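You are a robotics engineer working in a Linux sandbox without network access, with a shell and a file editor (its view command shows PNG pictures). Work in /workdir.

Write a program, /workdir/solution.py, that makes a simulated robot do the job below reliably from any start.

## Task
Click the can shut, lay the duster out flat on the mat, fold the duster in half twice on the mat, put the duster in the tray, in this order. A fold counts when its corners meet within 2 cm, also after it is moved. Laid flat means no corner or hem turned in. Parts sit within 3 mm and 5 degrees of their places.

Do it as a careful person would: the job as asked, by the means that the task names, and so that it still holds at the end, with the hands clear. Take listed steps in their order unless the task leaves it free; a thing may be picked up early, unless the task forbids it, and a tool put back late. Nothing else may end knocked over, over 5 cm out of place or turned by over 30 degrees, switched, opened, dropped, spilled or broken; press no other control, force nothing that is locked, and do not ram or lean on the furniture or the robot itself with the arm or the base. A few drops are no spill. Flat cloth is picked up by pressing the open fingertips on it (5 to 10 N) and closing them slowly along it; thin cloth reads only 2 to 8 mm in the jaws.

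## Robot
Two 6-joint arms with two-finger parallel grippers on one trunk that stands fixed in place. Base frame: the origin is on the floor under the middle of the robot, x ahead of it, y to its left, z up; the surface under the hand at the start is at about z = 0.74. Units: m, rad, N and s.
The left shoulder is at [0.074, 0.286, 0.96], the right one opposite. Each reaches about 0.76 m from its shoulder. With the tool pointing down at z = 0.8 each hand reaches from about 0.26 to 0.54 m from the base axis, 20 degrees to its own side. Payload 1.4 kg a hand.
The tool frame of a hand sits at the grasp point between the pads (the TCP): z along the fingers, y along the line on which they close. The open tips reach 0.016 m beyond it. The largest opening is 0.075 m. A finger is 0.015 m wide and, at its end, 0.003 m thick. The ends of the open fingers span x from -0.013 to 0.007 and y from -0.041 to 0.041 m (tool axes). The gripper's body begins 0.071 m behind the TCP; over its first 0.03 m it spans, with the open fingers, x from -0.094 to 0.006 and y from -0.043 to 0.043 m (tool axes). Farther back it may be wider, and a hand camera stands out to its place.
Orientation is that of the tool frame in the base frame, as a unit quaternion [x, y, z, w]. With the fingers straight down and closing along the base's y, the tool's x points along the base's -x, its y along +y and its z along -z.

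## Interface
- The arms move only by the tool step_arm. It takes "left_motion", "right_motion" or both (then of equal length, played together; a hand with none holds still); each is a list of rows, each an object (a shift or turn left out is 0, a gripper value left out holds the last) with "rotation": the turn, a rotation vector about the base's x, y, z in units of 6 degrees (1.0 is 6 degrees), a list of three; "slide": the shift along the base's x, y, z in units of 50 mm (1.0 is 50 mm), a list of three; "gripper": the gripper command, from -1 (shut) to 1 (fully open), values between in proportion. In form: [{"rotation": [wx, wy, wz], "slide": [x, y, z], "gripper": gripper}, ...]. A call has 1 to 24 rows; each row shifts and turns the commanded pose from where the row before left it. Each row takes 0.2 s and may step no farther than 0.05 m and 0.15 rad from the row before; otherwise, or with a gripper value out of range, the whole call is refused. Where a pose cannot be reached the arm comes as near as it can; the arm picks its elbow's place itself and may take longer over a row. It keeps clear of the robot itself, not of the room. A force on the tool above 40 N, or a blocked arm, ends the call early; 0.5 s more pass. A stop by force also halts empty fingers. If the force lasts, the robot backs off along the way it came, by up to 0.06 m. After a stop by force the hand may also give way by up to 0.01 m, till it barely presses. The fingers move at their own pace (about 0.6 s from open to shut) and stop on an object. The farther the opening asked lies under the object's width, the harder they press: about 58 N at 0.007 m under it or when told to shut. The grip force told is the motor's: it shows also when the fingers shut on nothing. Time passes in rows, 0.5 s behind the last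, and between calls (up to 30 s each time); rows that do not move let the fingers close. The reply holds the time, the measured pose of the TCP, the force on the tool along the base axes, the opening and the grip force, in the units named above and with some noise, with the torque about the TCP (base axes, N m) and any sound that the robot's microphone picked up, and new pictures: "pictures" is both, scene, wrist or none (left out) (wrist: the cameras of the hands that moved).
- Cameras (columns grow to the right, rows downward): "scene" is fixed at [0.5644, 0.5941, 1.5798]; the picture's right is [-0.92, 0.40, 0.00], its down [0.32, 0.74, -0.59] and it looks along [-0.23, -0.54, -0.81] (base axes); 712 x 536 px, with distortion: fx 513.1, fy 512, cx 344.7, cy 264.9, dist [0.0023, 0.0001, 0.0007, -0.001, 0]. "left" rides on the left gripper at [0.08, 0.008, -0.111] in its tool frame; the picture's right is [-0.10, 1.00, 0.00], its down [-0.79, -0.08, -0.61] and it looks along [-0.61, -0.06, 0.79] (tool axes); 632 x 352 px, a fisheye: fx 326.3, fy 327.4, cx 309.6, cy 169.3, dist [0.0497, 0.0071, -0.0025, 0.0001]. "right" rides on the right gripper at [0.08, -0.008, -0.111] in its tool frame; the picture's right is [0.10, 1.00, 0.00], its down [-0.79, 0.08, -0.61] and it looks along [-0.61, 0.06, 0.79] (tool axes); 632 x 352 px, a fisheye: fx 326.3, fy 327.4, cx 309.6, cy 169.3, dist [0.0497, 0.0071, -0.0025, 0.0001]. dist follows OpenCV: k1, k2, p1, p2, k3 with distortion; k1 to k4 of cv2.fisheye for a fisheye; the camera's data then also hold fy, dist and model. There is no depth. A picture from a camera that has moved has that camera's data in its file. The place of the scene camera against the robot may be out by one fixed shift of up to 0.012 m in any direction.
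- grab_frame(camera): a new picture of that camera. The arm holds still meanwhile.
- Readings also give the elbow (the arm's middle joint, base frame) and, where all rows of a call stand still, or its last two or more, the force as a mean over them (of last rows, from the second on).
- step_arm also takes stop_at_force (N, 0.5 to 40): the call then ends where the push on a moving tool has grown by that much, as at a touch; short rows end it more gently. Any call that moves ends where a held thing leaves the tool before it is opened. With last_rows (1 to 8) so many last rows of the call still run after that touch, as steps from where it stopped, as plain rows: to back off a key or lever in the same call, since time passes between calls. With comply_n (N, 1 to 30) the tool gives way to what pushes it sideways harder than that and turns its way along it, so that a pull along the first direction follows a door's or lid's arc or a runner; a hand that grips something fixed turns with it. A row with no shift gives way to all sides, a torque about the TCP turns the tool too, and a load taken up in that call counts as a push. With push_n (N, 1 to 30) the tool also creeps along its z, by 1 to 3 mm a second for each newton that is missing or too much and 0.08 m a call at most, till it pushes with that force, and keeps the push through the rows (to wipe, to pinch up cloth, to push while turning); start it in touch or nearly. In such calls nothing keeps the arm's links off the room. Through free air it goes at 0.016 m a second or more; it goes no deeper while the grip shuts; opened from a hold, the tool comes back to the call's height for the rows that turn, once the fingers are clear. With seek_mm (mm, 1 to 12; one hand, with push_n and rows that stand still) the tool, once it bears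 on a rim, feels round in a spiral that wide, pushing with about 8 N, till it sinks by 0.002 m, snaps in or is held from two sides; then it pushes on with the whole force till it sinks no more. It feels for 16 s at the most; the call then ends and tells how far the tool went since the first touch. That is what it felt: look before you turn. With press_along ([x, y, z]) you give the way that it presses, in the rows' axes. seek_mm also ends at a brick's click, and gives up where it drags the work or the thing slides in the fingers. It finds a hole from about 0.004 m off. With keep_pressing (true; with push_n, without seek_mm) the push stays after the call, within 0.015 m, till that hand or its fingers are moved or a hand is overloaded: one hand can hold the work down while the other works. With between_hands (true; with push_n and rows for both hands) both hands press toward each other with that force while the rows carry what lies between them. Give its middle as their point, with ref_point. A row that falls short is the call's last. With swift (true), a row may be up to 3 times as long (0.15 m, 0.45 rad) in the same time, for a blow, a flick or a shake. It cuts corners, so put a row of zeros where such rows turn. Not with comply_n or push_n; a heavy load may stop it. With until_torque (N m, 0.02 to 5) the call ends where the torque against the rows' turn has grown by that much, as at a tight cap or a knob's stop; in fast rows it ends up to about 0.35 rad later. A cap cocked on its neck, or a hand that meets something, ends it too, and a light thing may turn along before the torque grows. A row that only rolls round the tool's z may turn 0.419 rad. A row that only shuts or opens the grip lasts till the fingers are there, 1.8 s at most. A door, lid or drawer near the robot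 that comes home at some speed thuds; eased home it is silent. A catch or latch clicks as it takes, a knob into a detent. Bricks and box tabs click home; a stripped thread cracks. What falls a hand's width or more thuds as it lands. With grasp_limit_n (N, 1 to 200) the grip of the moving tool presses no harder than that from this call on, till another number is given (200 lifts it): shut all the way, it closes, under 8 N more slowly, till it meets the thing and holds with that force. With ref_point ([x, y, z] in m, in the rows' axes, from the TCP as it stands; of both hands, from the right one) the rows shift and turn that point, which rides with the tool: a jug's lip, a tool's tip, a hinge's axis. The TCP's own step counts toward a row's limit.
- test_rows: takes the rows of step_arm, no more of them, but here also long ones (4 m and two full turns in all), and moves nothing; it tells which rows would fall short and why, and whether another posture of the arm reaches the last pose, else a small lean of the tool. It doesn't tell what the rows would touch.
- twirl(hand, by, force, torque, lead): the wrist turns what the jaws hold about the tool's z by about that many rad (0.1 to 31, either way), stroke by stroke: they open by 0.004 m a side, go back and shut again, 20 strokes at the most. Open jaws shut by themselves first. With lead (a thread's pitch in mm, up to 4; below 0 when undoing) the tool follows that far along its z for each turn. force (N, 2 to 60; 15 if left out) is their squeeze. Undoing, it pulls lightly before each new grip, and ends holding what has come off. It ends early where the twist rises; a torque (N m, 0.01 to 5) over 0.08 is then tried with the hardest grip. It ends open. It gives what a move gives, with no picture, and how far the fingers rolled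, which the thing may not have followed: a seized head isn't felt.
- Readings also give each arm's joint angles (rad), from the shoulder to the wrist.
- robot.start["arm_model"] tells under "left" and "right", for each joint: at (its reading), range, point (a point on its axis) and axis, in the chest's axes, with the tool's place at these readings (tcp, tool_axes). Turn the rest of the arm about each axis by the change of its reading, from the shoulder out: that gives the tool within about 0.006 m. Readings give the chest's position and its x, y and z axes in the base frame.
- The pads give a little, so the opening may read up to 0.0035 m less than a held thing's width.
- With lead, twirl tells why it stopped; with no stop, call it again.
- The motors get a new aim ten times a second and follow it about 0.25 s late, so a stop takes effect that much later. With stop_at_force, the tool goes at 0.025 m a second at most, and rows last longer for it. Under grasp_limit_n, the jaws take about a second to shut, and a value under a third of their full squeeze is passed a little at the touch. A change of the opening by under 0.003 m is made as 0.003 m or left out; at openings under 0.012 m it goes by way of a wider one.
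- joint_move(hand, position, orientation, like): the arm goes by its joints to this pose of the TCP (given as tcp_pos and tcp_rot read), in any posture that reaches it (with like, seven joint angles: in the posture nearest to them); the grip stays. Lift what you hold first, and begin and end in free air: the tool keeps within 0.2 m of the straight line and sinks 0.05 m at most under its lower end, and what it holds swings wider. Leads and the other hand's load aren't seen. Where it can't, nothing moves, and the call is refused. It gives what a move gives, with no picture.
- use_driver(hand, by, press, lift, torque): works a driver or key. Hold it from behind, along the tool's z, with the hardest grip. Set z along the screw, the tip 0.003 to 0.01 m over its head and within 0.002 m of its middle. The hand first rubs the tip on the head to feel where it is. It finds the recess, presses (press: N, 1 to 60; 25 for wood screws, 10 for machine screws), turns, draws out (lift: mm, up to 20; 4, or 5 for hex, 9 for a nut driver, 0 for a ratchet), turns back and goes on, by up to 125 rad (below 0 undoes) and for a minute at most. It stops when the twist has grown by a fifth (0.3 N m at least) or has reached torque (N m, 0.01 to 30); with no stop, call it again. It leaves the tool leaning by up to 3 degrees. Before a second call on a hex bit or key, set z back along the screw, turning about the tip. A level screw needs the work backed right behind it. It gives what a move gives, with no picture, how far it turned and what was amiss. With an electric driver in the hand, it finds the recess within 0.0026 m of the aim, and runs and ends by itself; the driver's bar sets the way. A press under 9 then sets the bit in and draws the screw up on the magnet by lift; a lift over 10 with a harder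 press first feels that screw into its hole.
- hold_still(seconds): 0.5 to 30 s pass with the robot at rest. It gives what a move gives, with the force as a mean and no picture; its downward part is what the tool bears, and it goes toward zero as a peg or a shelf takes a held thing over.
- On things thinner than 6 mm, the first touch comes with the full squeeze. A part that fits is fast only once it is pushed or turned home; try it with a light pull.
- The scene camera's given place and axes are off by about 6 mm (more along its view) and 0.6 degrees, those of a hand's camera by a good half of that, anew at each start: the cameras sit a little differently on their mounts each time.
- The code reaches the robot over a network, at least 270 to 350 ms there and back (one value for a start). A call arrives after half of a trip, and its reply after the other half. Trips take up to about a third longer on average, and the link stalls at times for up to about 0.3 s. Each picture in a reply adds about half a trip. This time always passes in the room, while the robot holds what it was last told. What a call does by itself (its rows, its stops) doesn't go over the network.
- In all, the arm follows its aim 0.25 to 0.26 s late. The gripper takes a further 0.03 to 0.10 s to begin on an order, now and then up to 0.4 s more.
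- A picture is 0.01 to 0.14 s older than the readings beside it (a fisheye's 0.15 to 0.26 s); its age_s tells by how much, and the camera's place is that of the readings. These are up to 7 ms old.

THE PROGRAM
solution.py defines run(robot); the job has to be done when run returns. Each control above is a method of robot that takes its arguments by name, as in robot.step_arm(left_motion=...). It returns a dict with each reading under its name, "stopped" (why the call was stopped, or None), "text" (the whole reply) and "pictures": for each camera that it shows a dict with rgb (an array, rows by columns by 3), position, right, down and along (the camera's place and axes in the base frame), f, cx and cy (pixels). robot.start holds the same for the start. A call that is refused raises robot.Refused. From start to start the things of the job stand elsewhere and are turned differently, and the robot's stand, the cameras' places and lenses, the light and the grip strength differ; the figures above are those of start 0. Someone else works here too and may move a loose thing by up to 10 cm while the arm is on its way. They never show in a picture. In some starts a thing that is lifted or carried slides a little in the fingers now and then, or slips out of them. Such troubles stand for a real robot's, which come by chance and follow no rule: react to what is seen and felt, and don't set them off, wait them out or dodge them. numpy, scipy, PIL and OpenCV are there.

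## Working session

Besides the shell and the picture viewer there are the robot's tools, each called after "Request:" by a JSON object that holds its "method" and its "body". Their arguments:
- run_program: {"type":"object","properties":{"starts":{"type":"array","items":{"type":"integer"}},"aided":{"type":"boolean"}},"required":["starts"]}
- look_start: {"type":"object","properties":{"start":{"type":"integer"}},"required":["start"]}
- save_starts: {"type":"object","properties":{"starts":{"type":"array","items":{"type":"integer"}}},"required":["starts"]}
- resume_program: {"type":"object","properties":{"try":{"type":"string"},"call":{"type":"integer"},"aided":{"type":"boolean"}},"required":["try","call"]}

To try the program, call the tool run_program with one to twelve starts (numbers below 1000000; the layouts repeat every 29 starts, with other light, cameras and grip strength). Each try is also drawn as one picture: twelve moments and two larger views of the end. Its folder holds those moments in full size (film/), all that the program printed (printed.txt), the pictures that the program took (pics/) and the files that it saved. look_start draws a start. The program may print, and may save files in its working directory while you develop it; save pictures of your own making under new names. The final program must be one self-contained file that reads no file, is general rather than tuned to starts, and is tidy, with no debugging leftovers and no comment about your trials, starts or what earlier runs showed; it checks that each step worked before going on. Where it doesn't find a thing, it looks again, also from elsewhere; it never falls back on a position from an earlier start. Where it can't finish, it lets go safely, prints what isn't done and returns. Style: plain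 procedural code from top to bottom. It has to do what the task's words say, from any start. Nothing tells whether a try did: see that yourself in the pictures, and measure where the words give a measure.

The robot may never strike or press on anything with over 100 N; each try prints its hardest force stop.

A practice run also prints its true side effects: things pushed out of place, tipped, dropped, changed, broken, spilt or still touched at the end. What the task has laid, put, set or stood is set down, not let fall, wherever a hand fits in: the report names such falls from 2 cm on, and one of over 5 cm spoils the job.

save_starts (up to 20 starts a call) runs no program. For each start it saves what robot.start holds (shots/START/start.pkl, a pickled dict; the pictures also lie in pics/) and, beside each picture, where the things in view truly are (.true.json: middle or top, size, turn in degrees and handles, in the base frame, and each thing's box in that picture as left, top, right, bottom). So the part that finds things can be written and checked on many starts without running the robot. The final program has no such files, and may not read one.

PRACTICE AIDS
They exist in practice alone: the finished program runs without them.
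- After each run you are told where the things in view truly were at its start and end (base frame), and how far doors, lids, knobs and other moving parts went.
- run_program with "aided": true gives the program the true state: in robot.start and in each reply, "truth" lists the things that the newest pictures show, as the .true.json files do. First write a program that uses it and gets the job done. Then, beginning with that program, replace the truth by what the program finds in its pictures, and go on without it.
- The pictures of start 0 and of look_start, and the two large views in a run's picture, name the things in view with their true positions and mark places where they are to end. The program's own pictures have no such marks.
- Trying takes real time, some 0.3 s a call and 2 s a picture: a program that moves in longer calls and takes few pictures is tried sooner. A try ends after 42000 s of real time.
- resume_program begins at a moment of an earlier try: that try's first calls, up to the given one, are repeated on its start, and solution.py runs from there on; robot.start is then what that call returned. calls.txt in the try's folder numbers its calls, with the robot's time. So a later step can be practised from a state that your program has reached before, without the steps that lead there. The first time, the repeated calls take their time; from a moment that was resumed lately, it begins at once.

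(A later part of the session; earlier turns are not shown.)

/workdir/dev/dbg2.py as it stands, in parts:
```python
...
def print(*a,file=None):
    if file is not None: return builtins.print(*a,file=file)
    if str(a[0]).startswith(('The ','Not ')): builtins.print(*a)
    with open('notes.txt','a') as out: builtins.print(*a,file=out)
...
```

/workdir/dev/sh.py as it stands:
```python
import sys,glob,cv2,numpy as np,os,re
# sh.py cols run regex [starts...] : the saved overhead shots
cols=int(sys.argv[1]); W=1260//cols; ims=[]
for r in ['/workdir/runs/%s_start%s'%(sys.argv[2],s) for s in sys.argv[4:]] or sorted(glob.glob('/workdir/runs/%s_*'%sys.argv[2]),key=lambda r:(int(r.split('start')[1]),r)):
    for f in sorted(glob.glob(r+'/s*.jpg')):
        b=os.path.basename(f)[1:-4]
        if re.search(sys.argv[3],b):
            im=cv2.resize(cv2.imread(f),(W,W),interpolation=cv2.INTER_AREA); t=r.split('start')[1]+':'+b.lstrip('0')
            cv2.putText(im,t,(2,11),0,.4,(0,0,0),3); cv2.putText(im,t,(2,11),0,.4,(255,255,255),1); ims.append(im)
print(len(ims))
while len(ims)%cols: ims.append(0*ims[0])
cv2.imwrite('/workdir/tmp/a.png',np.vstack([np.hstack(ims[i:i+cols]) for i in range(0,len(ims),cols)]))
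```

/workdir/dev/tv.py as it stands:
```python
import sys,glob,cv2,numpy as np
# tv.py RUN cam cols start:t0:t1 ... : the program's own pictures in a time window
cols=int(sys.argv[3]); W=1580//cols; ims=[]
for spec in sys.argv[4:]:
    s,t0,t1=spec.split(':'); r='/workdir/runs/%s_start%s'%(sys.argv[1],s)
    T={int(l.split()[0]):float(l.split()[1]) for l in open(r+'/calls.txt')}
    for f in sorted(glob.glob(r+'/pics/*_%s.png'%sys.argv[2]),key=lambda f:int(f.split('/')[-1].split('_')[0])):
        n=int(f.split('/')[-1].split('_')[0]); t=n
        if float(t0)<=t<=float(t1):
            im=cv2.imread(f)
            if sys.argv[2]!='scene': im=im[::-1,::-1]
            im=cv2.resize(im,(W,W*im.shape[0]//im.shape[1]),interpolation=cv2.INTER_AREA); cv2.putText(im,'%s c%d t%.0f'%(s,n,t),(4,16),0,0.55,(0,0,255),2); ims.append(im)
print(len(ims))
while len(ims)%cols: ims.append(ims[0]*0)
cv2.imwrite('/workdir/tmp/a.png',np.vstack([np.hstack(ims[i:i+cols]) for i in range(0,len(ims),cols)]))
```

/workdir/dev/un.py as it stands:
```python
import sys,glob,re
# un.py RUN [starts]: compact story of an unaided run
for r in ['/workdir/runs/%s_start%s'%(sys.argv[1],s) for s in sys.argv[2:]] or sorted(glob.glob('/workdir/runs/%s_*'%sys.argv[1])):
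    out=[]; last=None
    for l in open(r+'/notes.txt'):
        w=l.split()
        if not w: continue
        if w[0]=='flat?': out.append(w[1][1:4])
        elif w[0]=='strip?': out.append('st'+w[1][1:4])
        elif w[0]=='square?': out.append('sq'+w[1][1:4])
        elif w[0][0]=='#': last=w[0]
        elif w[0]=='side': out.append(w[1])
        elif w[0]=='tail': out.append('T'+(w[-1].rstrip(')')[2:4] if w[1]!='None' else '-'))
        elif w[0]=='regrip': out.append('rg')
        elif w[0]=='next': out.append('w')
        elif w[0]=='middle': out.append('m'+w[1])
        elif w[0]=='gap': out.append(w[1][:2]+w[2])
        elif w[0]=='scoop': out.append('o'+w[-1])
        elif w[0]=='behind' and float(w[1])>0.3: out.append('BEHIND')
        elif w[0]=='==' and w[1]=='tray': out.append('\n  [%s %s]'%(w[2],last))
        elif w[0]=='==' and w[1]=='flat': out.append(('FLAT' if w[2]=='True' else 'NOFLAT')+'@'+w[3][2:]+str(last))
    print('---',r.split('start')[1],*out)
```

```bash
cd /workdir/dev; python3 un.py 182; for s in $(seq 324 335); do echo "--- $s"; grep -E 'square\?| gap|faces (o|MISS|edge)' ../runs/182_start$s/notes.txt | sed 's/ hem.*//; s/faces //' | tr '\n' '|' ; echo; done; cat > tg.py <<'E'
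import numpy as np,sys,json
# corners in the tray's own axes, lowest first
def tg(name,turn,C):
    C=np.array(C)*1000; a=np.radians(turn+90); R=np.array([[np.cos(a),np.sin(a)],[-np.sin(a),np.cos(a)]])
    P=C[:,:2]@R.T; P-=P.mean(0)
    d2=max(np.linalg.norm(p[:2]-q[:2]) for p in C for q in C); d3=max(np.linalg.norm(p-q) for p in C for q in C)
    print(name,'xy %.0f 3d %.0f'%(d2,d3),[[int(round(p[0])),int(round(p[1])),int(round(c[2]-740))] for p,c in zip(P,C)])
E
python3 - <<'E'
exec(open('/workdir/dev/tg.py').read())
tg(324,-71,[[0.492, 0.315, 0.746], [0.493, 0.323, 0.745], [0.5, 0.323, 0.745], [0.487, 0.319, 0.752]])
tg(325,-83,[[0.445, 0.302, 0.745], [0.454, 0.305, 0.748], [0.46, 0.308, 0.746], [0.444, 0.305, 0.766]])
tg(326,-106,[[0.356, 0.402, 0.75], [0.362, 0.406, 0.748], [0.365, 0.408, 0.745], [0.357, 0.406, 0.752]])
tg(327,-70,[[0.423, 0.316, 0.753], [0.417, 0.325, 0.746], [0.43, 0.327, 0.746], [0.415, 0.329, 0.753]])
tg(329,-93,[[0.312, 0.198, 0.754], [0.315, 0.194, 0.749], [0.322, 0.195, 0.748], [0.311, 0.199, 0.759]])
tg(331,-114,[[0.366, 0.195, 0.752], [0.367, 0.2, 0.756], [0.366, 0.209, 0.745], [0.364, 0.207, 0.751]])
tg(332,-75,[[0.449, 0.2, 0.752], [0.435, 0.205, 0.747], [0.434, 0.206, 0.745], [0.444, 0.204, 0.756]])
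tg(333,-91,[[0.369, 0.206, 0.751], [0.38, 0.206, 0.747], [0.382, 0.21, 0.745], [0.363, 0.213, 0.754]])
tg(334,-69,[[0.349, 0.285, 0.748], [0.352, 0.283, 0.746], [0.349, 0.284, 0.745], [0.342, 0.289, 0.76]])
E
```

```text
--- 324 
  [t=104 None] .29 T30 w .93 s .95 .95 FLAT@295#4 mr ml on7 sq.25 tw8 sq.25 o3.9 sq.24 tr40
--- 325 
  [t=116 None] .24 T31 w .92 s .96 .96 FLAT@293#4 mr ml on3 sq.25 tw11 sq.25 o4.6 sq.24
--- 326 
  [t=94 None] .24 T33 w .88 s .93 s .91 s .95 .95 FLAT@316#6 mr ml ml ml on14 sq.26 tw7 sq.26 o4.4 sq.24 tr4
--- 327 
  [t=177 None] .29 T31 w .93 s .93 e1 .92 s .97 .97 FLAT@427#6 mr ml on19 sq.24 tw7 sq.24 o4.8 sq.24 tr12
--- 328 
  [t=144 None] .26 T20 rg T27 w .69 L NOFLAT@542#2
--- 329 
  [t=125 None] .25 T31 w .91 s .94 .94 FLAT@295#4 mr ml on4 sq.25 tw5 sq.25 o4.5 sq.22 tr4
--- 330 
  [t=142 None] .25 T20 rg T30 w .94 s .94 .94 FLAT@461#4 mr mr mr
--- 331 
  [t=110 None] .23 T20 rg T29 w .90 s .91 s .93 s .95 .95 FLAT@465#6 mr ml on3 sq.25 tw6 sq.25 o3.8 sq.23 tr4
--- 332 
  [t=129 None] .22 T33 w .91 s .92 s .94 .94 FLAT@327#5 mr ml on2 sq.26 tw5 sq.26 o4.0 sq.23 tr11
--- 333 
  [t=103 None] .25 T26 w .90 s .93 s .95 .95 FLAT@316#5 mr ml on1 sq.25 tw6 sq.25 o4.0 sq.24
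--- 334 
  [t=126 None] .25 T3 w .90 s .93 e0 .93 s .95 e0 .94 FLAT@381#6 mr ml on11 sq.25 tw9 sq.25 o5.0 sq.24 tr10
--- 335 
  [t=216 None] .32 T29 w .93 s .90 e0 .90 s .95 .95 FLAT@440#6 mr ml
--- 324
 gap once 7 e0| edge -8 -10| over 50 slack 12/5| edge -9 -11| over 37 slack -1/3| edge -9 -10| over 37 slack -2/6| edge -8 -10| over 33 slack -6/4| edge -8 -10| over 25 slack -12/6| o 2.1|square? 0.251 [0.153 0.161]| gap twice 8 e0|square? 0.252 [0.155 0.161]|square? 0.242 [0.157 0.149]| gap tray 40 e772|
--- 325
 gap once 3 e0| edge -2 -2| over 39 slack 12/4| edge -2 -2| over 33 slack 3/8| edge -2 -3| over 32 slack 2/9| edge -2 -2| over 32 slack -1/9| edge -3 -2| over 32 slack -2/9| edge -2 -2| over 29 slack -3/10| edge -2 -2| over 28 slack -4/10| o 2.5|square? 0.251 [0.154 0.156]| gap twice 11 e0|square? 0.251 [0.154 0.156]|square? 0.248 [0.162 0.15 ]|
--- 326
 gap once 14 e0| edge 0 1| over 48 slack 18/4| edge -1 0| over 34 slack 1/6| edge -2 -1| over 34 slack -0/8| edge -1 0| over 34 slack -1/7| edge -2 -1| over 34 slack -1/7| edge -1 0| over 31 slack -2/7| edge 0 0| over 28 slack -3/6| o 2.6|square? 0.262 [0.154 0.159]| gap twice 7 e0|square? 0.262 [0.154 0.159]|square? 0.245 [0.152 0.149]| gap tray 4 e0|
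--- 327
 gap once 19 e0| edge -2 -1| over 43 slack 12/2| edge -2 -1| over 35 slack 1/6| edge -3 -2| over 35 slack 2/3| edge -2 -1| over 33 slack 0/7| edge -2 -1| over 32 slack 1/4| edge -2 -1| over 31 slack -2/7| edge -2 -1| over 29 slack -1/4| o 2.6|square? 0.243 [0.154 0.157]| gap twice 7 e0|square? 0.243 [0.154 0.157]|square? 0.246 [0.154 0.151]| gap tray 12 e0|
--- 328

--- 329
 gap once 4 e0| edge -1 -1| over 42 slack 13/3| edge -1 -1| over 33 slack 0/5| edge -2 -2| over 28 slack -3/6| o 2.6|square? 0.254 [0.156 0.159]| gap twice 5 e0|square? 0.254 [0.156 0.158]|square? 0.229 [0.152 0.14 ]| gap tray 4 e0|
--- 330

--- 331
 gap once 3 e0| edge -4 -2| over 47 slack 19/-5| edge -4 -2| over 33 slack -3/-4| edge -4 -2| over 33 slack -4/-2| edge -4 -2| over 24 slack -7/-0| o 2.4|square? 0.258 [0.152 0.157]| gap twice 6 e0|square? 0.258 [0.151 0.156]|square? 0.239 [0.149 0.151]| gap tray 4 e0|
--- 332
 gap once 2 e0| edge -1 -2| over 43 slack 16/3| edge -2 -2| over 29 slack -3/2| edge -3 -3| over 24 slack -5/4| o 2.6|square? 0.265 [0.156 0.159]| gap twice 5 e0|square? 0.265 [0.156 0.159]|square? 0.238 [0.152 0.152]| gap tray 11 e0|
--- 333
 gap once 1 e0| edge -9 -6| over 49 slack 14/4| edge -9 -7| over 33 slack -1/4| edge -9 -7| over 33 slack -4/5| edge -9 -7| over 33 slack -5/6| edge -10 -8| over 32 slack -8/7| edge -9 -7| over 29 slack -9/7| edge -10 -8| over 28 slack -10/7| o 2.2|square? 0.256 [0.159 0.152]| gap twice 6 e0|square? 0.256 [0.159 0.152]|square? 0.247 [0.16  0.149]|
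--- 334
 gap once 11 e0| edge -6 -8| over 48 slack 13/4| edge -5 -7| over 34 slack -2/5| edge -7 -9| over 34 slack -3/6| edge -5 -7| over 33 slack -7/6| edge -5 -8| over 32 slack -7/6| edge -6 -8| over 25 slack -10/6| o 2.7|square? 0.259 [0.154 0.157]| gap twice 9 e0|square? 0.259 [0.154 0.157]|square? 0.242 [0.154 0.148]| gap tray 10 e0|
--- 335

324 xy 14 3d 15 [[-3, -4, 6], [1, 3, 5], [8, 1, 5], [-6, 1, 12]]
325 xy 16 3d 26 [[-6, -2, 5], [3, 0, 8], [10, 2, 6], [-7, 1, 26]]
326 xy 11 3d 12 [[-3, -4, 10], [2, 1, 8], [4, 4, 5], [-3, 0, 12]]
327 xy 15 3d 17 [[-1, -8, 13], [-4, 2, 6], [9, 0, 6], [-4, 7, 13]]
329 xy 12 3d 16 [[-3, 1, 14], [0, -2, 9], [7, -1, 8], [-4, 2, 19]]
331 xy 14 3d 16 [[3, -7, 12], [2, -2, 16], [-2, 6, 5], [-3, 3, 11]]
332 xy 16 3d 18 [[7, -6, 12], [-5, 3, 7], [-6, 4, 5], [3, -1, 16]]
333 xy 19 3d 21 [[-4, -3, 11], [7, -3, 7], [8, 1, 5], [-11, 4, 14]]
334 xy 12 3d 18 [[1, -1, 8], [3, -4, 6], [0, -2, 5], [-4, 6, 20]]
```

```bash
cd /workdir/dev; python3 uv.py 182 tray; cp ../tmp/a.png ../tmp/b.png; python3 sh.py 9 182 . 328 330 335; tail -42 ../runs/182_start335/log.txt | head -24 | cut -c1-190; grep -E 'middle|ends' ../runs/182_start330/notes.txt
```

```text
12
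431 steer<smooth l [547 164   1] d[-21 -13 -13] y-17 p11 r3.2 f[5 0 7] o0.0 r [329 -35   2] d[-35 -27 -13] y12 p9 r5.1 f[4 2 8] o0.0  
433 steer<smooth l [546 163   1] d[-25 -15 -13] y-17 p11 r3.7 f[4 2 8] o0.0 r [314 -44   1] d[-41 -33 -13] y12 p10 r6.5 f[3 2 9] o0.0  
434 steer<smooth l [553 166   1] d[ -7  -3 -12] y-18 p9 r2.0 f[-7  3 11] o0.0 r [317 -42   1] d[ -3  -2 -13] y12 p1 r1.5 f[-2 -4 12] o0.0  
436 steer<smooth l [553 164  53] d[-8 -1  1] y-18 p9 r0.9 f[-2  0 -1] o0.0 r [317 -43  59] d[-2 -2  0] y12 p1 r1.7 f[ 0  0 -1] o0.0  
440 travel<park l [227 412 232] d[-7 -2 -2] y20 p1 r0.9 f[ 0  0 -1] o74.8 r [ 218 -408  230] d[ 2 -2  0] y-20 p1 r0.7 f[-2  1 -1] o75.0  
446 travel<hover r [429 -82 129] d[ 1 -2  1] y88 p1 r1.2 f[-4 -2  0] o75.0  
449 travel<take_side r [428 -74  39] d[-1 -1  1] y88 p2 r0.9 f[1 0 1] o46.0  
450 lower<pinch r [427 -74  28] d[ 0 -1  0] y88 p2 r0.8 f[0 0 2] o46.0  
452 lower<pinch r [427 -74  11] d[-1 -2 -1] y88 p2 r0.6 f[0 0 2] o46.0  
453 settle<lower r [426 -78   7] d[0 1 0] y88 p-0 r0.3 f[-4 -3  1] o46.0  
455 settle<lower r [428 -74   9] d[-1  1 -1] y88 p-0 r-0.1 f[-3 -3  2] o46.0  
457 press<pinch r [430 -72   2] d[ -3  -1 -14] y88 p0 r-0.5 f[0 0 6] o46.0  
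460 shut<pinch r [432 -72   1] d[ -5  -2 -14] y88 p-0 r-1.3 f[-2 -2  8] o2.2  
461 pinch<take_side r [427 -73  16] d[ 0 -1  0] y88 p2 r0.9 f[ 0  1 -1] o2.2  
462 take_side<fold_once r [426 -74  23] d[1 0 3] y88 p1 r1.3 f[ 0  0 -2] o2.2  
468 travel<hover l [441 203 131] d[-9 -2 -1] y-89 p0 r1.0 f[-3  2 -1] o74.8  
470 travel<take_side l [436 188  40] d[-7 -3  0] y-89 p0 r0.5 f[0 0 2] o45.8  
471 lower<pinch l [437 188  28] d[-8 -2  0] y-89 p0 r0.7 f[0 0 1] o45.8  
473 settle<lower l [431 185  25] d[-10  -3   1] y-89 p0 r0.1 f[1 0 0] o45.8  
474 lower<pinch l [426 185  13] d[-8 -3 -2] y-89 p0 r-0.2 f[0 0 2] o45.8  
476 settle<lower l [429 185   8] d[-8 -2 -2] y-89 p-0 r-0.1 f[-2  1  1] o45.8  
478 press<pinch l [432 184   2] d[-11  -1 -13] y-89 p0 r0.5 f[-3  0  7] o45.8  
481 shut<pinch l [435 185   1] d[-14  -2 -13] y-89 p0 r1.1 f[-4  1  7] o2.0  
483 pinch<take_side l [433 184  21] d[-12  -2   1] y-89 p1 r1.1 f[ 2 -1 -1] o2.0  
 ends [(97, 0), (90, 3)]
 ends [(98, 2), (93, 2)]
 middle r got 441 surplus -33:881
 ends [(180, 20), (93, 2)]
 ends [(90, 1), (89, 3)]
 middle r got 459 surplus 23:921
 ends [(88, 0), (93, 1)]
 ends [(91, 1), (91, 3)]
 middle r got 449 surplus 11:883
```

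View /workdir/tmp/a.png

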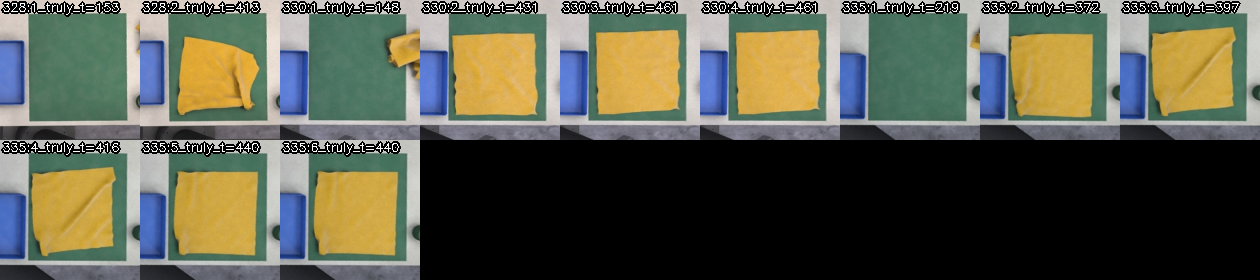

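View /workdir/tmp/b.png

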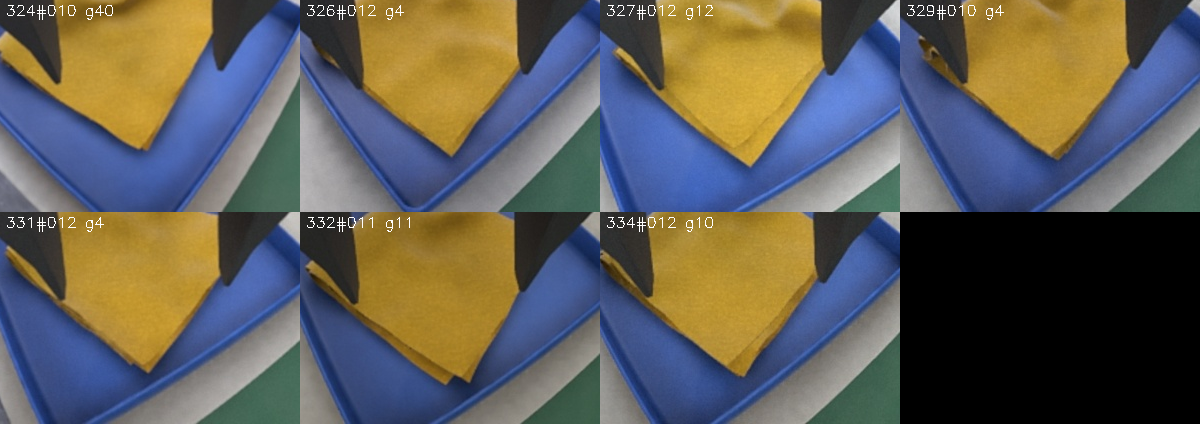

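```bash
cd /workdir/dev; tail -18 ../runs/182_start335/log.txt | head -10 | cut -c1-250; sed -n '/^def settle/,/^def lower/p; /^def shut/,/^# ---/p' core.py; sed -n '/^def pinch/,/^def /p; /^def sweep/,/^def /p; /^def side_by_side/,/^def /p; /^def set_down/,/^def /p' cloth.py; grep -E 'pinch|take_side' ../runs/182_start330/log.txt | tail -32 | grep -E 'press<|shut<|take_side<' | cut -c1-150; python3 tv.py 182 right 3 330:195:300
```

```text
484 take_side<fold_once l [431 185  30] d[-10  -2   1] y-89 p1 r0.9 f[ 1 -2 -2] o2.0  
487 sweep<fold_once l [435 184 197] d[-9 -3  3] y-90 p0 r0.6 f[ 1  0 -1] o2.0 r [429 -68 198] d[-3 -3  2] y-270 p6 r-5.6 f[3 2 0] o2.2  
490 sweep<lay_strip l [253 186 197] d[-8 -4  3] y-90 p0 r0.3 f[ 2 -1  2] o2.0 r [245 -71 199] d[0 1 1] y-270 p1 r1.2 f[2 2 1] o2.2  
491 sweep<lay_strip l [255 186 180] d[0 0 0] y-90 p0 r0.5 f[0 2 1] o2.0 r [245 -70 196] d[0 0 0] y-270 p1 r1.2 f[2 2 1] o2.2  
493 lay_strip<fold_once l [287 184 146] d[0 0 0] y-90 p0 r-0.1 f[-2  0  0] o2.0 r [271 -72 168] d[0 0 0] y-270 p1 r1.5 f[-1 -1  0] o2.2  
495 set_down<do_job l [291 181  13] d[-4  3  2] y-91 p0 r0.4 f[-1  0  2] o2.0 r [272 -71  12] d[-1  0  3] y-270 p1 r1.4 f[-1  0  2] o2.2  
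497 release<set_down l [291 182  13] d[-4  3  2] y-91 p0 r0.4 f[-1 -1  2] o15.9 r [272 -71  12] d[-1 -1  3] y-270 p1 r1.4 f[-1  0  1] o16.1  
499 release<set_down l [295 179  72] d[-7  5  3] y-91 p1 r0.7 f[-1  0 -1] o15.9 r [276 -70  70] d[-3 -3  5] y-269 p1 r1.0 f[ 0  1 -2] o16.2  
504 travel<park l [226 405 230] d[-6  5  0] y19 p0 r0.3 f[-3 -2 -1] o74.6 r [ 221 -409  227] d[-1 -1  3] y-20 p-0 r-0.3 f[-2  1 -1] o75.0  
508 travel<slide_tray l [399 263  44] d[-4  1  4] y-0 p10 r0.7 f[0 0 1] o44.5  
def settle(goals, tolerance=0.002, tries=3, loose=0.008):
    """Correct the hands till they read at these poses."""
    def worst():
        return max(length(p - pose(hand)[0]) + 0.06 * length(rotvec(R @ pose(hand)[1].T)) for hand, (p, R) in goals.items())

    for _ in range(tries):
        if not tolerance < worst() < 0.045 or any(map(blocked, goals)):
            break
        if not move({hand: (aim(hand)[0] + p - pose(hand)[0], R @ pose(hand)[1].T @ aim(hand)[1]) for hand, (p, R) in goals.items()}, 0.012, rest=1):
            return False
    with open("settle.txt", "a") as out: out.write("%s %d %.1f %.1f\n" % (sys._getframe(1).f_code.co_name, _, worst() * 1000, tolerance * 1000)) #dbg
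    return worst() < loose


def lower(hand, p, R, **options):
def shut(hands, rows=3, **options):
    """Close the fingers; true if each hand then holds something."""
    grip(hands, list(np.linspace(max(map(opening, hands)), 0, rows + 1)[1:]), **options)
    for _ in range(3):
        if S["reply"]["stopped"]:
            grip(hands, [0], **options)
    return holding(hands)


def holding(hands):
    return all(0.0003 < opening(hand) < 0.018 for hand in hands)


# ---------------------------------------------------------------- cameras
def pinch(hand, xy, R, width=0.04, level=0.008):
    """Press the open fingertips down, close them slowly and lift a little."""
    if not lower(hand, above(xy, level), R, widths={hand: width}):
        return False
    press([hand], width, 5, **PRESS)
    z, roll = height(hand), np.degrees(pose(hand)[1][2, 1]); off = (pose(hand)[0][:2] - xy) @ R[:2, :2] * 1000 #dbg
    shut([hand], 6, **PRESS)
    S["pinched"] = pose(hand)[0][:2] #dbg
    move({hand: (above(aim(hand)[0], 0.02), R)}, 0.012, rest=1)
    print(" pinch %s %s w %.0f roll %.1f/%.1f lean %.0f off %.0f %.0f z %.1f up %.0f o %.1f" % (hand, sys._getframe(1).f_code.co_name, width * 1000, np.degrees(R[2, 1]), roll, np.degrees(np.arcsin(-R[2, 0])), *off, z * 1000, height(hand) * 1000, opening(hand) * 1000)) #dbg
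    return holding([hand]) and opening(hand) > 0.0012


def take_corner(hand, corner, bite):
def side_by_side(middle, face, span, level, toe=35):
    """Poses for both hands, level and turned toward each other as far as their wrists allow."""
    poses = {}
    for hand, side in SIDE.items():
        p = above(middle + side * span / 2 * direction(face + 90), level)
        outward = heading(p - shoulder(hand))
        poses[hand] = reaching(hand, p, tool(np.clip(face - side * toe, outward - 100, outward + 100)))
    return poses


def sweep(start, face, span, stops, toe=35, **options):
def sweep(start, face, span, stops, toe=35, **options):
    """Carry both hands side by side through stops: each a way ahead of the start and a height. True if both still hold."""
    paths, last = {hand: [] for hand in HANDS}, {hand: aim(hand) for hand in HANDS}
    for ahead, level in stops:
        goals = side_by_side(start + ahead * direction(face), face, span, level, toe)
        rows = max(len(line(hand, last[hand], goals[hand], 0.025)) for hand in HANDS)
        for hand in HANDS:
            paths[hand] += line(hand, last[hand], goals[hand], rows=rows)
        last = goals
    play({hand: path + [None] * 2 for hand, path in paths.items()}, **options)
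    return holding(HANDS)


def carry(hand, start, way, yaw, stops, **options):
def set_down():
    """Lower what the hands still hold of the duster, let go of it and draw the hands back."""
    hands = [hand for hand in HANDS if holding([hand])]
    if hands:
        move({hand: reaching(hand, above(aim(hand)[0], 0.015), aim(hand)[1]) for hand in hands}, 0.025, rest=1)
        release(hands)
    park()


# ---------------------------------------------------------------- laying the duster flat

def near_edge():
378 shut<pinch l [327 109   0] d[  0   0 -14] y8 p-1 r-0.3 f[-2  2  8] o2.0  
485 press<pinch r [440 -28   1] d[  6   1 -14] y89 p0 r-0.5 f[-1 -2  4] o46.1  
488 shut<pinch r [440 -28   0] d[  5   2 -14] y89 p0 r-0.6 f[-2  1  8] o2.2  
491 take_side<fold_once r [440 -31  25] d[6 4 2] y88 p-2 r-0.8 f[ 1  0 -1] o2.2  
492 take_side<fold_once r [440 -27  12] d[ 6  3 -4] y88 p-1 r-1.1 f[0 0 2] o2.2  
495 press<take_side r [439 -28   0] d[  7   2 -14] y88 p-2 r-0.9 f[-1 -2  6] o2.2  
498 take_side<fold_once r [450 -27   2] d[ -5   1 -13] y87 p-2 r-4.0 f[ 1 -1  7] o46.2  
513 press<pinch r [458 -33   0] d[  7   2 -14] y89 p0 r-0.2 f[-4 -2  5] o46.1  
517 shut<pinch r [459 -34  -1] d[  6   2 -14] y88 p-0 r-0.6 f[-4 -2  7] o2.0  
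520 take_side<fold_once r [460 -34  27] d[5 2 6] y88 p-1 r-0.8 f[-1  0 -2] o2.0  
522 take_side<fold_once r [459 -34   4] d[6 3 4] y88 p-2 r-0.7 f[-1  0  2] o2.0  
524 press<take_side r [458 -34  -1] d[  6   2 -14] y87 p-2 r-0.9 f[-3 -2  6] o2.0  
527 take_side<fold_once r [471 -33   1] d[ -7   2 -13] y87 p-2 r-4.3 f[1 1 7] o46.2  
540 press<pinch r [444 -38  -1] d[  4   2 -14] y89 p0 r0.1 f[-1  0  6] o52.0  
543 shut<pinch r [449 -38  -1] d[  0   1 -13] y89 p0 r-1.1 f[ 2  2 11] o2.2  
546 take_side<fold_once r [441 -40  26] d[7 3 0] y88 p-2 r-0.5 f[ 1  1 -1] o2.0  
548 take_side<fold_once r [441 -39  10] d[ 7  3 -2] y87 p-2 r-0.5 f[-1  0  2] o2.0  
550 press<take_side r [441 -39  -1] d[  7   2 -14] y87 p-1 r-0.7 f[-1 -1  6] o2.2  
553 take_side<fold_once r [453 -38   1] d[ -5   2 -13] y88 p-2 r-4.1 f[2 0 8] o52.0  
6
```

View /workdir/tmp/a.png

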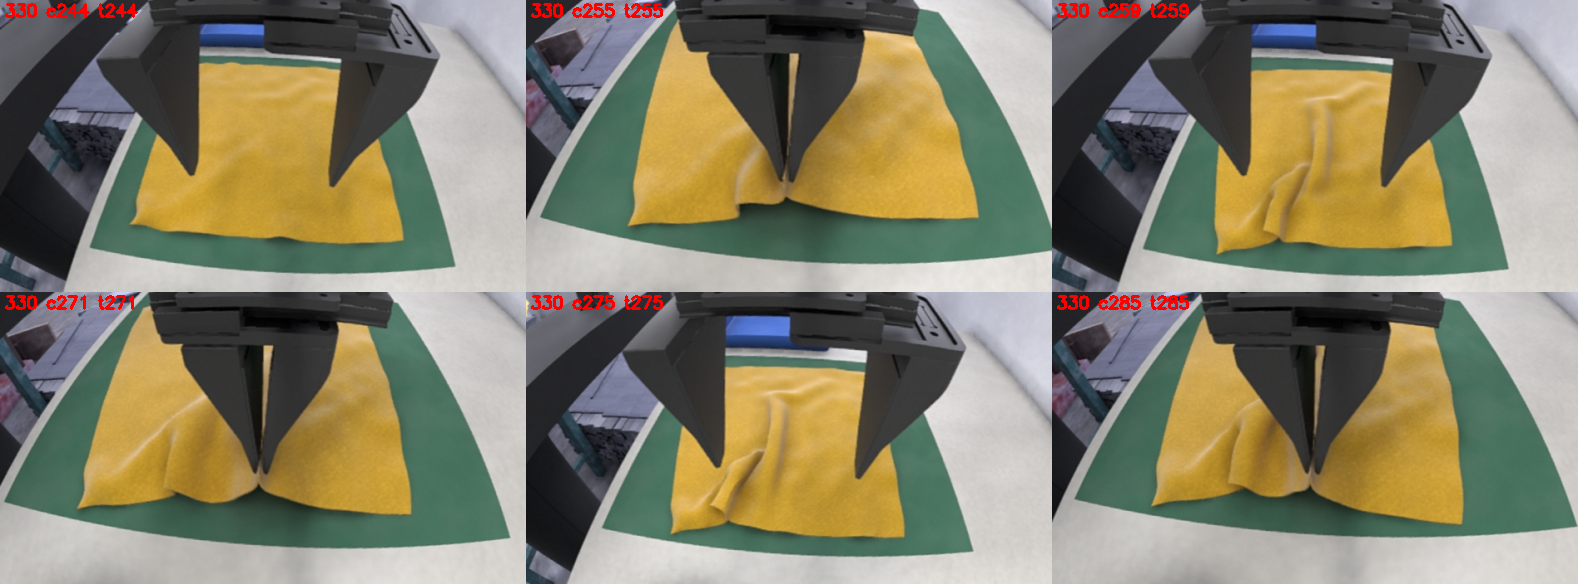

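```bash
cd /workdir/dev; sed -n '/^def next_row/,/^def settle/p' core.py; grep -n 'surplus' ../runs/182_start335/notes.txt; for d in ../runs/18[12]_*; do echo -n "${d##*start} "; grep -m1 'sweep<lay_strip' $d/log.txt | sed 's/d\[[^]]*\]//g; s/f\[[^]]*\]//g'; done; python3 tv.py 182 left 3 335:180:230 324:245:262; ls ../runs/182_start335/film; grep -c . ../runs/182_start335/calls.txt; sed -n '215,225p' ../runs/182_start335/calls.txt
```

```text
def next_row(hand, goal):
    """The row that leads to a pose (None: the last one). Friction holds each joint back, so each is sent a little farther."""
    (p0, R0), (sent, turned) = S["aim"][hand], S["sent"][hand]
    p, R = S["aim"][hand] = (p0, R0) if goal is None else to_read(hand, *goal)
    points, axes, _ = arm_chain(hand, p, R)
    J = np.c_[axes, np.cross(axes, p - points)].T
    turning = np.linalg.lstsq(J, np.r_[rotvec(R @ R0.T), p - p0], rcond=1e-3)[0]
    slack = np.array([0.004, 0.047 * length((points[4] - points[0])[:2]), 0.012, 0.01, 0.01, 0.01])
    S["lead"][hand] = np.clip(S["lead"][hand] + 6 * (turning - np.clip(turning, -0.001, 0.001)), -slack, slack)
    lead = J @ S["lead"][hand]
    slide, turn = p + lead[3:] - sent, rotvec(rot(lead[:3]) @ R @ turned.T)
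    share = 1 / max(1, length(slide) / 0.0495, length(turn) / 0.148)
    S["sent"][hand] = sent + share * slide, rot(share * turn) @ turned
    return {"slide": (share * slide / 0.05).tolist(), "rotation": (share * turn / np.radians(6)).tolist()}


def restart(hand):
    """Go on from the pose that the arm reads."""
    S["aim"][hand], S["sent"][hand], S["lead"][hand], S["pressed"][hand] = read_pose(hand), read_pose(hand), np.zeros(6), np.inf


def rebase(hand, change):
    """Take it that the arm's aim has moved unseen, as it does in pressing."""
    for key in ("aim", "sent"):
        S[key][hand] = S[key][hand][0] + change, S[key][hand][1]


def play(paths, widths=None, **options):
    """Send true fingertip poses, one a row (None holds still), with the openings wanted in each row."""
    widths, count = widths or {}, max(len(path) for path in paths.values())
    for first in range(0, count, 24):
        motions, last = {}, min(count, first + 24)
        for hand, path in paths.items():
            rows = motions[hand + "_motion"] = [next_row(hand, path[k] if k < len(path) else None) for k in range(first, last)]
            for row, width in zip(rows, np.atleast_1d(widths.get(hand, []))[first:]):
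                row["gripper"] = float(np.clip(2 * width / OPEN - 1, -1, 1))
        S["reply"] = S["robot"].step_arm(**motions, **{k: v for k, v in options.items() if k != "pictures" or last == count})
        S["heard"] += str(S["reply"].get("heard") or "")
        cut_short = S["reply"]["stopped"] or "hand out of reach" in S["reply"]["text"]
        for hand in paths:
            z, aimed = read_pose(hand)[0][2], S["aim"][hand][0][2]
            if cut_short:
                restart(hand)
            elif "push_n" in options:
                rebase(hand, (z - options["push_n"] / 500 - aimed) * UP)
                S["pressed"][hand] = z
            elif z > S["pressed"][hand] + 0.006:
                rebase(hand, (z - aimed) * UP)
                S["pressed"][hand] = np.inf
        if cut_short:
            return False
    return True


def move(goals, step=0.04, widths=None, rest=0, **options):
    """Straight lines to the goals, all hands arriving together."""
    starts = {hand: aim(hand) for hand in goals}
    rows = max(len(line(hand, starts[hand], goals[hand], step)) for hand in goals)
    return play({hand: line(hand, starts[hand], goals[hand], rows=rows) + [None] * rest for hand in goals}, widths, **options)


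def shift(hands, offset, step=0.03, **options):
    return move({hand: (aim(hand)[0] + offset, aim(hand)[1]) for hand in hands}, step, **options)


def grip(hands, widths, **options):
    return play({hand: [None] * len(widths) for hand in hands}, {hand: widths for hand in hands}, **options)


def press(hands, width, rows, **options):
    """Press the fingertips down. The first row takes up the joints' slack, or the tips would slide outward."""
    return play({hand: [(aim(hand)[0] - 0.005 * UP, aim(hand)[1])] + [None] * rows for hand in hands}, {hand: width for hand in hands}, **options)


def opening(hand):
    return S["reply"][hand + "_opening"]


def height(hand):
    return pose(hand)[0][2] - TABLE


def blocked(hand):
    """Whether something holds the hand up."""
    return aim(hand)[0][2] - pose(hand)[0][2] < -0.022 or S["reply"][hand + "_wrist_force"][2] > 16


def settle(goals, tolerance=0.002, tries=3, loose=0.008):
31: middle r got 434 surplus -1:858
35: middle l got 438 surplus 4:876
312 331 sweep<lay_strip l [242 241 202]  y-90 p0 r-0.6  o2.2 r [244 -32 199]  y89 p2 r-1.1  o2.2  
313 337 sweep<lay_strip l [238 240 201]  y-91 p0 r-0.4  o2.3 r [239 -35 199]  y89 p-1 r-0.0  o2.2  
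314 365 sweep<lay_strip l [241 334 201]  y-89 p1 r1.9  o2.2 r [246  67 202]  y90 p7 r-3.8  o1.9  
315 352 sweep<lay_strip l [237 238 202]  y-91 p0 r-0.9  o2.1 r [236 -34 196]  y89 p-2 r0.3  o2.2  
316 382 sweep<lay_strip l [237 336 201]  y-88 p-1 r-0.9  o2.3 r [240  63 193]  y90 p8 r-3.9  o2.3  
317 352 sweep<lay_strip l [245 190 201]  y-91 p0 r0.5  o2.3 r [240 -86 202]  y-270 p-1 r0.5  o2.1  
318 439 sweep<lay_strip l [238 135 200]  y-91 p1 r-0.5  o2.4 r [ 236 -134  200]  y-270 p0 r0.4  o2.2  
319 324 sweep<lay_strip l [239 194 201]  y-90 p0 r-0.2  o2.3 r [244 -82 201]  y90 p-0 r0.4  o2.5  
320 349 sweep<lay_strip l [243 200 199]  y-90 p-1 r0.0  o2.6 r [241 -83 202]  y-270 p0 r0.2  o2.3  
321 381 sweep<lay_strip l [239 196 201]  y-90 p-0 r-0.3  o2.4 r [239 -78 204]  y90 p-0 r0.7  o2.4  
322 307 sweep<lay_strip l [232 137 202]  y-90 p0 r-0.9  o2.1 r [ 232 -133  201]  y90 p-0 r0.3  o1.8  
323 350 sweep<lay_strip l [243 244 203]  y-90 p0 r-0.0  o2.2 r [246 -36 193]  y89 p-2 r0.1  o2.0  
324 350 sweep<lay_strip l [243 342 202]  y-87 p1 r-0.5  o2.3 r [249  76 205]  y89 p8 r-3.8  o2.1  
325 346 sweep<lay_strip l [243 296 203]  y-90 p-0 r-0.3  o2.2 r [245  20 201]  y89 p1 r-0.8  o2.3  
326 421 sweep<lay_strip l [231 336 200]  y-88 p1 r-0.4  o2.2 r [233  65 201]  y89 p4 r-3.0  o2.0  
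327 486 sweep<lay_strip l [233 296 201]  y-89 p-1 r-0.8  o2.2 r [232  17 201]  y90 p-1 r-0.4  o2.2  
328 329 343 sweep<lay_strip l [240 195 201]  y-90 p-1 r0.1  o2.2 r [239 -83 200]  y90 p0 r0.5  o2.2  
330 331 517 sweep<lay_strip l [244 146 201]  y-90 p-0 r-0.1  o2.2 r [ 241 -131  203]  y89 p0 r1.2  o2.4  
332 378 sweep<lay_strip l [235 197 201]  y-89 p0 r-0.5  o2.3 r [236 -81 202]  y-270 p-0 r0.6  o2.3  
333 364 sweep<lay_strip l [234 245 203]  y-90 p-0 r-0.2  o2.3 r [236 -34 203]  y89 p-1 r-0.2  o2.2  
334 432 sweep<lay_strip l [226 229 202]  y-90 p0 r-1.2  o2.1 r [232 -35 198]  y-270 p0 r2.1  o2.2  
335 490 sweep<lay_strip l [253 186 197]  y-90 p0 r0.3  o2.0 r [245 -71 199]  y-270 p1 r1.2  o2.2  
3
00_0s.png
01_22s.png
02_50s.png
03_90s.png
04_125s.png
05_174s.png
06_219s.png
07_306s.png
08_397s.png
09_440s.png
10_493s.png
11_527s.png
239
215 474.2 s step_arm
216 475.5 s step_arm
217 477.5 s step_arm
218 481.1 s step_arm
219 482.7 s step_arm
220 484.2 s step_arm
221 487.4 s step_arm
222 490.2 s step_arm
223 491.3 s step_arm
224 492.9 s step_arm
225 495.4 s step_arm
```

View /workdir/tmp/a.png

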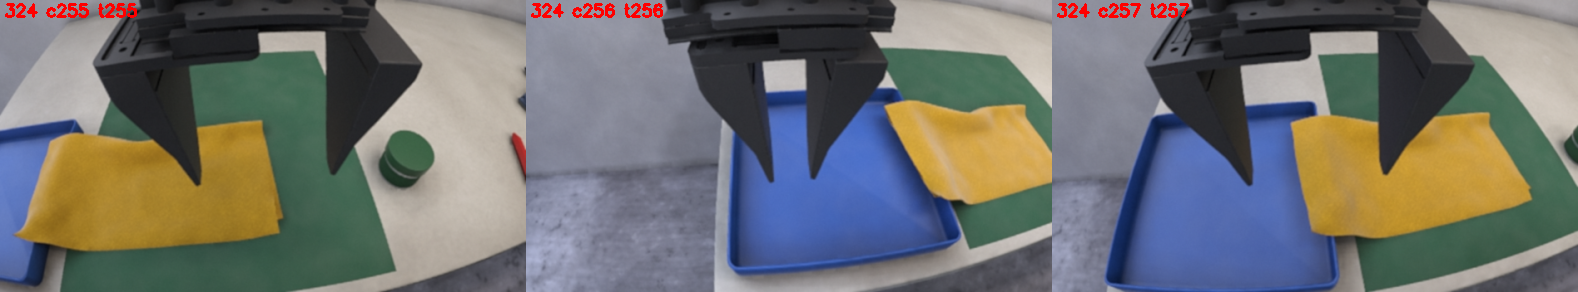

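```bash
cd /workdir/dev; cat > shr.py <<'E'
import sys,glob,re,numpy as np,os
for run in sys.argv[1:]:
  for r in sorted(glob.glob('/workdir/runs/%s_*'%run)):
    T=''.join(open(r+'/'+f).read() for f in ('printed.txt','notes.txt') if os.path.exists(r+'/'+f)); out=[]; up=None
    for tag,c in re.findall(r'^#\d+ (\w+) [\d.]+ (\[\[.*\]\])',T,re.M):
        C=np.array(eval(c),float)
        if tag in('coming','free','scooped','rim','trayl'):
            d=C[2:].mean(0)-C[:2].mean(0); out.append('%s %3.0f %3.0f'%(tag[:4],d[0],d[1]))
            if tag=='trayl': out.append('max %.0f'%max(np.linalg.norm(p[:2]-q[:2]) for p in C for q in C))
    if out: print(r[14:],' | '.join(out),re.findall(r'scoop.*o ([\d.]+)',T))
E
python3 shr.py 161 162 168 169 17?; python3 uv.py 182 twice; for s in 324 325 326 327 329 331 332 333 334; do echo -n "$s "; grep ' end ' ../runs/182_start$s/notes.txt | tail -3 | head -2 | cut -d']' -f1 | tr '\n' ' '; grep -E 'shut<take_faces|settle<fold_again|carry_hem<fold_again|slip_out' ../runs/182_start$s/log.txt | awk '/shut<take/{a=$0} /slip_out/{if(!b)b=$0} END{print a; print "      " b}' | sed 's/d\[[^]]*\]//; s/^[0-9]* shut<take_faces//'; done
```

```text
161_start179 comi  20  29 | free  13  14 | scoo   2   8 | rim  10   8 | tray  10   8 | max 18 ['4.1']
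161_start182 comi  -6  13 | free   1   3 | scoo   6   1 | rim  17   5 | tray  25  10 | max 30 ['3.4']
161_start183 comi  -8   4 | free  -6  -4 | scoo  -4  -2 | rim   2   1 | tray   2   3 | max 9 ['4.8']
161_start184 comi -21  10 | free -20   8 | scoo -19   8 | rim  -0  10 | tray  -2  12 | max 16 ['3.7']
161_start186 comi  17  18 | free  18   8 []
162_start188 comi  -8 120 | free -10 112 []
162_start189 comi  -8 117 | free  -8 118 []
162_start190 comi   8  27 | free   9  -7 | scoo  10  -9 | rim   7 -12 | tray  26 -10 | max 34 ['3.7']
162_start193 comi -24 114 | free -18 104 []
162_start194 comi -14  98 | free -10  92 []
168_start213 comi  -6  10 | free  -3   6 | scoo  -2   6 | rim  -1   0 | tray   0   3 | max 6 ['3.5']
168_start216 comi  -4  16 | free  -3  14 | scoo  -2  14 | rim  -4  12 | tray  -4  15 | max 19 ['4.1']
168_start218 comi  -8   8 | free  -8   7 | scoo  -7   7 | rim  -8   3 | tray -10   6 | max 13 ['4.1']
168_start219 comi  -3   6 | free  -4   6 | scoo  -4   6 | rim  -2  -0 | tray  -3   1 | max 5 ['5.0']
168_start221 comi -22 -14 | free -24 -14 | scoo -21 -14 | rim   0  13 | tray   0  14 | max 16 ['3.6']
168_start223 comi  13   7 | free  12   8 | scoo  12  10 | rim   6  14 | tray   7  15 | max 32 ['3.1']
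169_start224 comi  -9  -2 | free -10  -2 | scoo -10  -2 | rim -14  -2 | tray -16   0 | max 26 ['4.7']
169_start225 comi  -3   0 | free  -3  -6 | scoo  -2  -6 | rim   0  -8 | tray  -2  -6 | max 10 ['4.0']
169_start226 comi   2  64 | free   2  67 | scoo   7  68 | rim -16  54 | tray  -0  63 | max 130 ['3.0']
169_start227 comi  -2   4 | free  -3   1 | scoo  -1   2 | rim  -4   0 | tray  -4   2 | max 9 ['3.8']
169_start229 comi   0   2 | free   2   0 []
169_start230 comi   4  10 | free   4   5 | scoo   4   6 | rim   6   4 | tray   6   4 | max 13 ['3.3']
169_start231 comi   7  -6 | free   4 -11 | scoo   5 -11 | rim  22  -6 | tray  20  -6 | max 21 ['3.6']
169_start232 comi   0  -3 | free   0  -4 | scoo   2  -6 | rim   5  -6 | tray   5  -6 | max 13 ['3.9']
169_start233 comi  -0  -6 | free   0  -6 | scoo   3  -6 | rim   5  -6 | tray   6  -7 | max 12 ['3.8']
169_start234 comi  12  10 | free  10   4 []
169_start235 comi   3  -0 | free   4  -3 | scoo   6  -2 | rim   6  -4 | tray   4  -2 | max 7 ['3.9']
170_start234 free  10   4 []
171_start234 free  14   6 []
172_start234 free  10   9 []
173_start234 free   9   8 []
174_start234 free   6   9 []
175_start234 free  10   7 | scoo  12   8 | rim  14  14 ['3.4']
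176_start234 free  11   8 | scoo  11   7 | rim  14  13 | tray  14  13 | max 32 ['3.6']
177_start234 free  10   9 | scoo  10  10 | rim   3  19 ['3.6']
178_start234 free   8  10 | scoo   9   8 | rim  -2  16 ['4.1']
324  end 1 [0.329 0.14   end 1 [0.325 0.424  l [361 421  32]  y1 p13 r-58.0 f[0 0 0] o2.1  
      541 slip_out<fold_again l [367 147  14]  y3 p20 r38.1 f[1 0 2] o14.0  
325  end 1 [0.333 0.099  end 1 [0.324 0.388  l [361 374  37]  y-1 p13 r-58.2 f[0 0 1] o2.5  
      582 slip_out<fold_again l [372 108  15]  y6 p21 r38.3 f[-1  2  2] o14.5  
326  end 1 [0.315 0.14   end 1 [0.312 0.43   l [344 409  33]  y1 p12 r-58.7 f[2 2 0] o2.6  
      657 slip_out<fold_again l [349 148  14]  y3 p20 r38.1 f[0 2 1] o13.6  
327  end 1 [0.316 0.097  end 1 [0.31  0.384  l [344 364  33]  y1 p12 r-58.6 f[-1 -1  2] o2.6  
      724 slip_out<fold_again l [353 106  14]  y5 p21 r38.1 f[1 1 0] o13.7  
329  end 1 [ 0.317 -0.006  end 1 [0.316 0.281  l [346 263  33]  y1 p12 r-58.5 f[0 1 0] o2.6  
      476 slip_out<fold_again l [350   2  15]  y2 p20 r38.3 f[-2  6  1] o13.4  
331  end 1 [ 0.325 -0.053  end 1 [0.324 0.232  l [354 218  32]  y1 p12 r-58.2 f[0 0 0] o2.4  
      680 slip_out<fold_again l [357 -44  10]  y2 p22 r26.8 f[1 1 1] o14.4  
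332  end 1 [ 0.317 -0.002  end 1 [0.315 0.285  l [349 270  34]  y1 p12 r-58.1 f[ 0 -1  1] o2.6  
      513 slip_out<fold_again l [353   6  13]  y2 p20 r38.9 f[ 3 -6  0] o14.2  
333  end 1 [0.326 0.042  end 1 [0.322 0.329  l [356 321  32]  y-0 p13 r-58.0 f[1 0 2] o2.2  
      599 slip_out<fold_again l [365  50  15]  y4 p21 r38.3 f[-1  2  1] o14.2  
334  end 1 [0.318 0.038  end 1 [0.31  0.325  l [343 315  34]  y1 p12 r-58.4 f[2 0 0] o2.7  
      647 slip_out<fold_again l [352  45  14]  y5 p21 r38.4 f[-2  4  1] o13.6  
```

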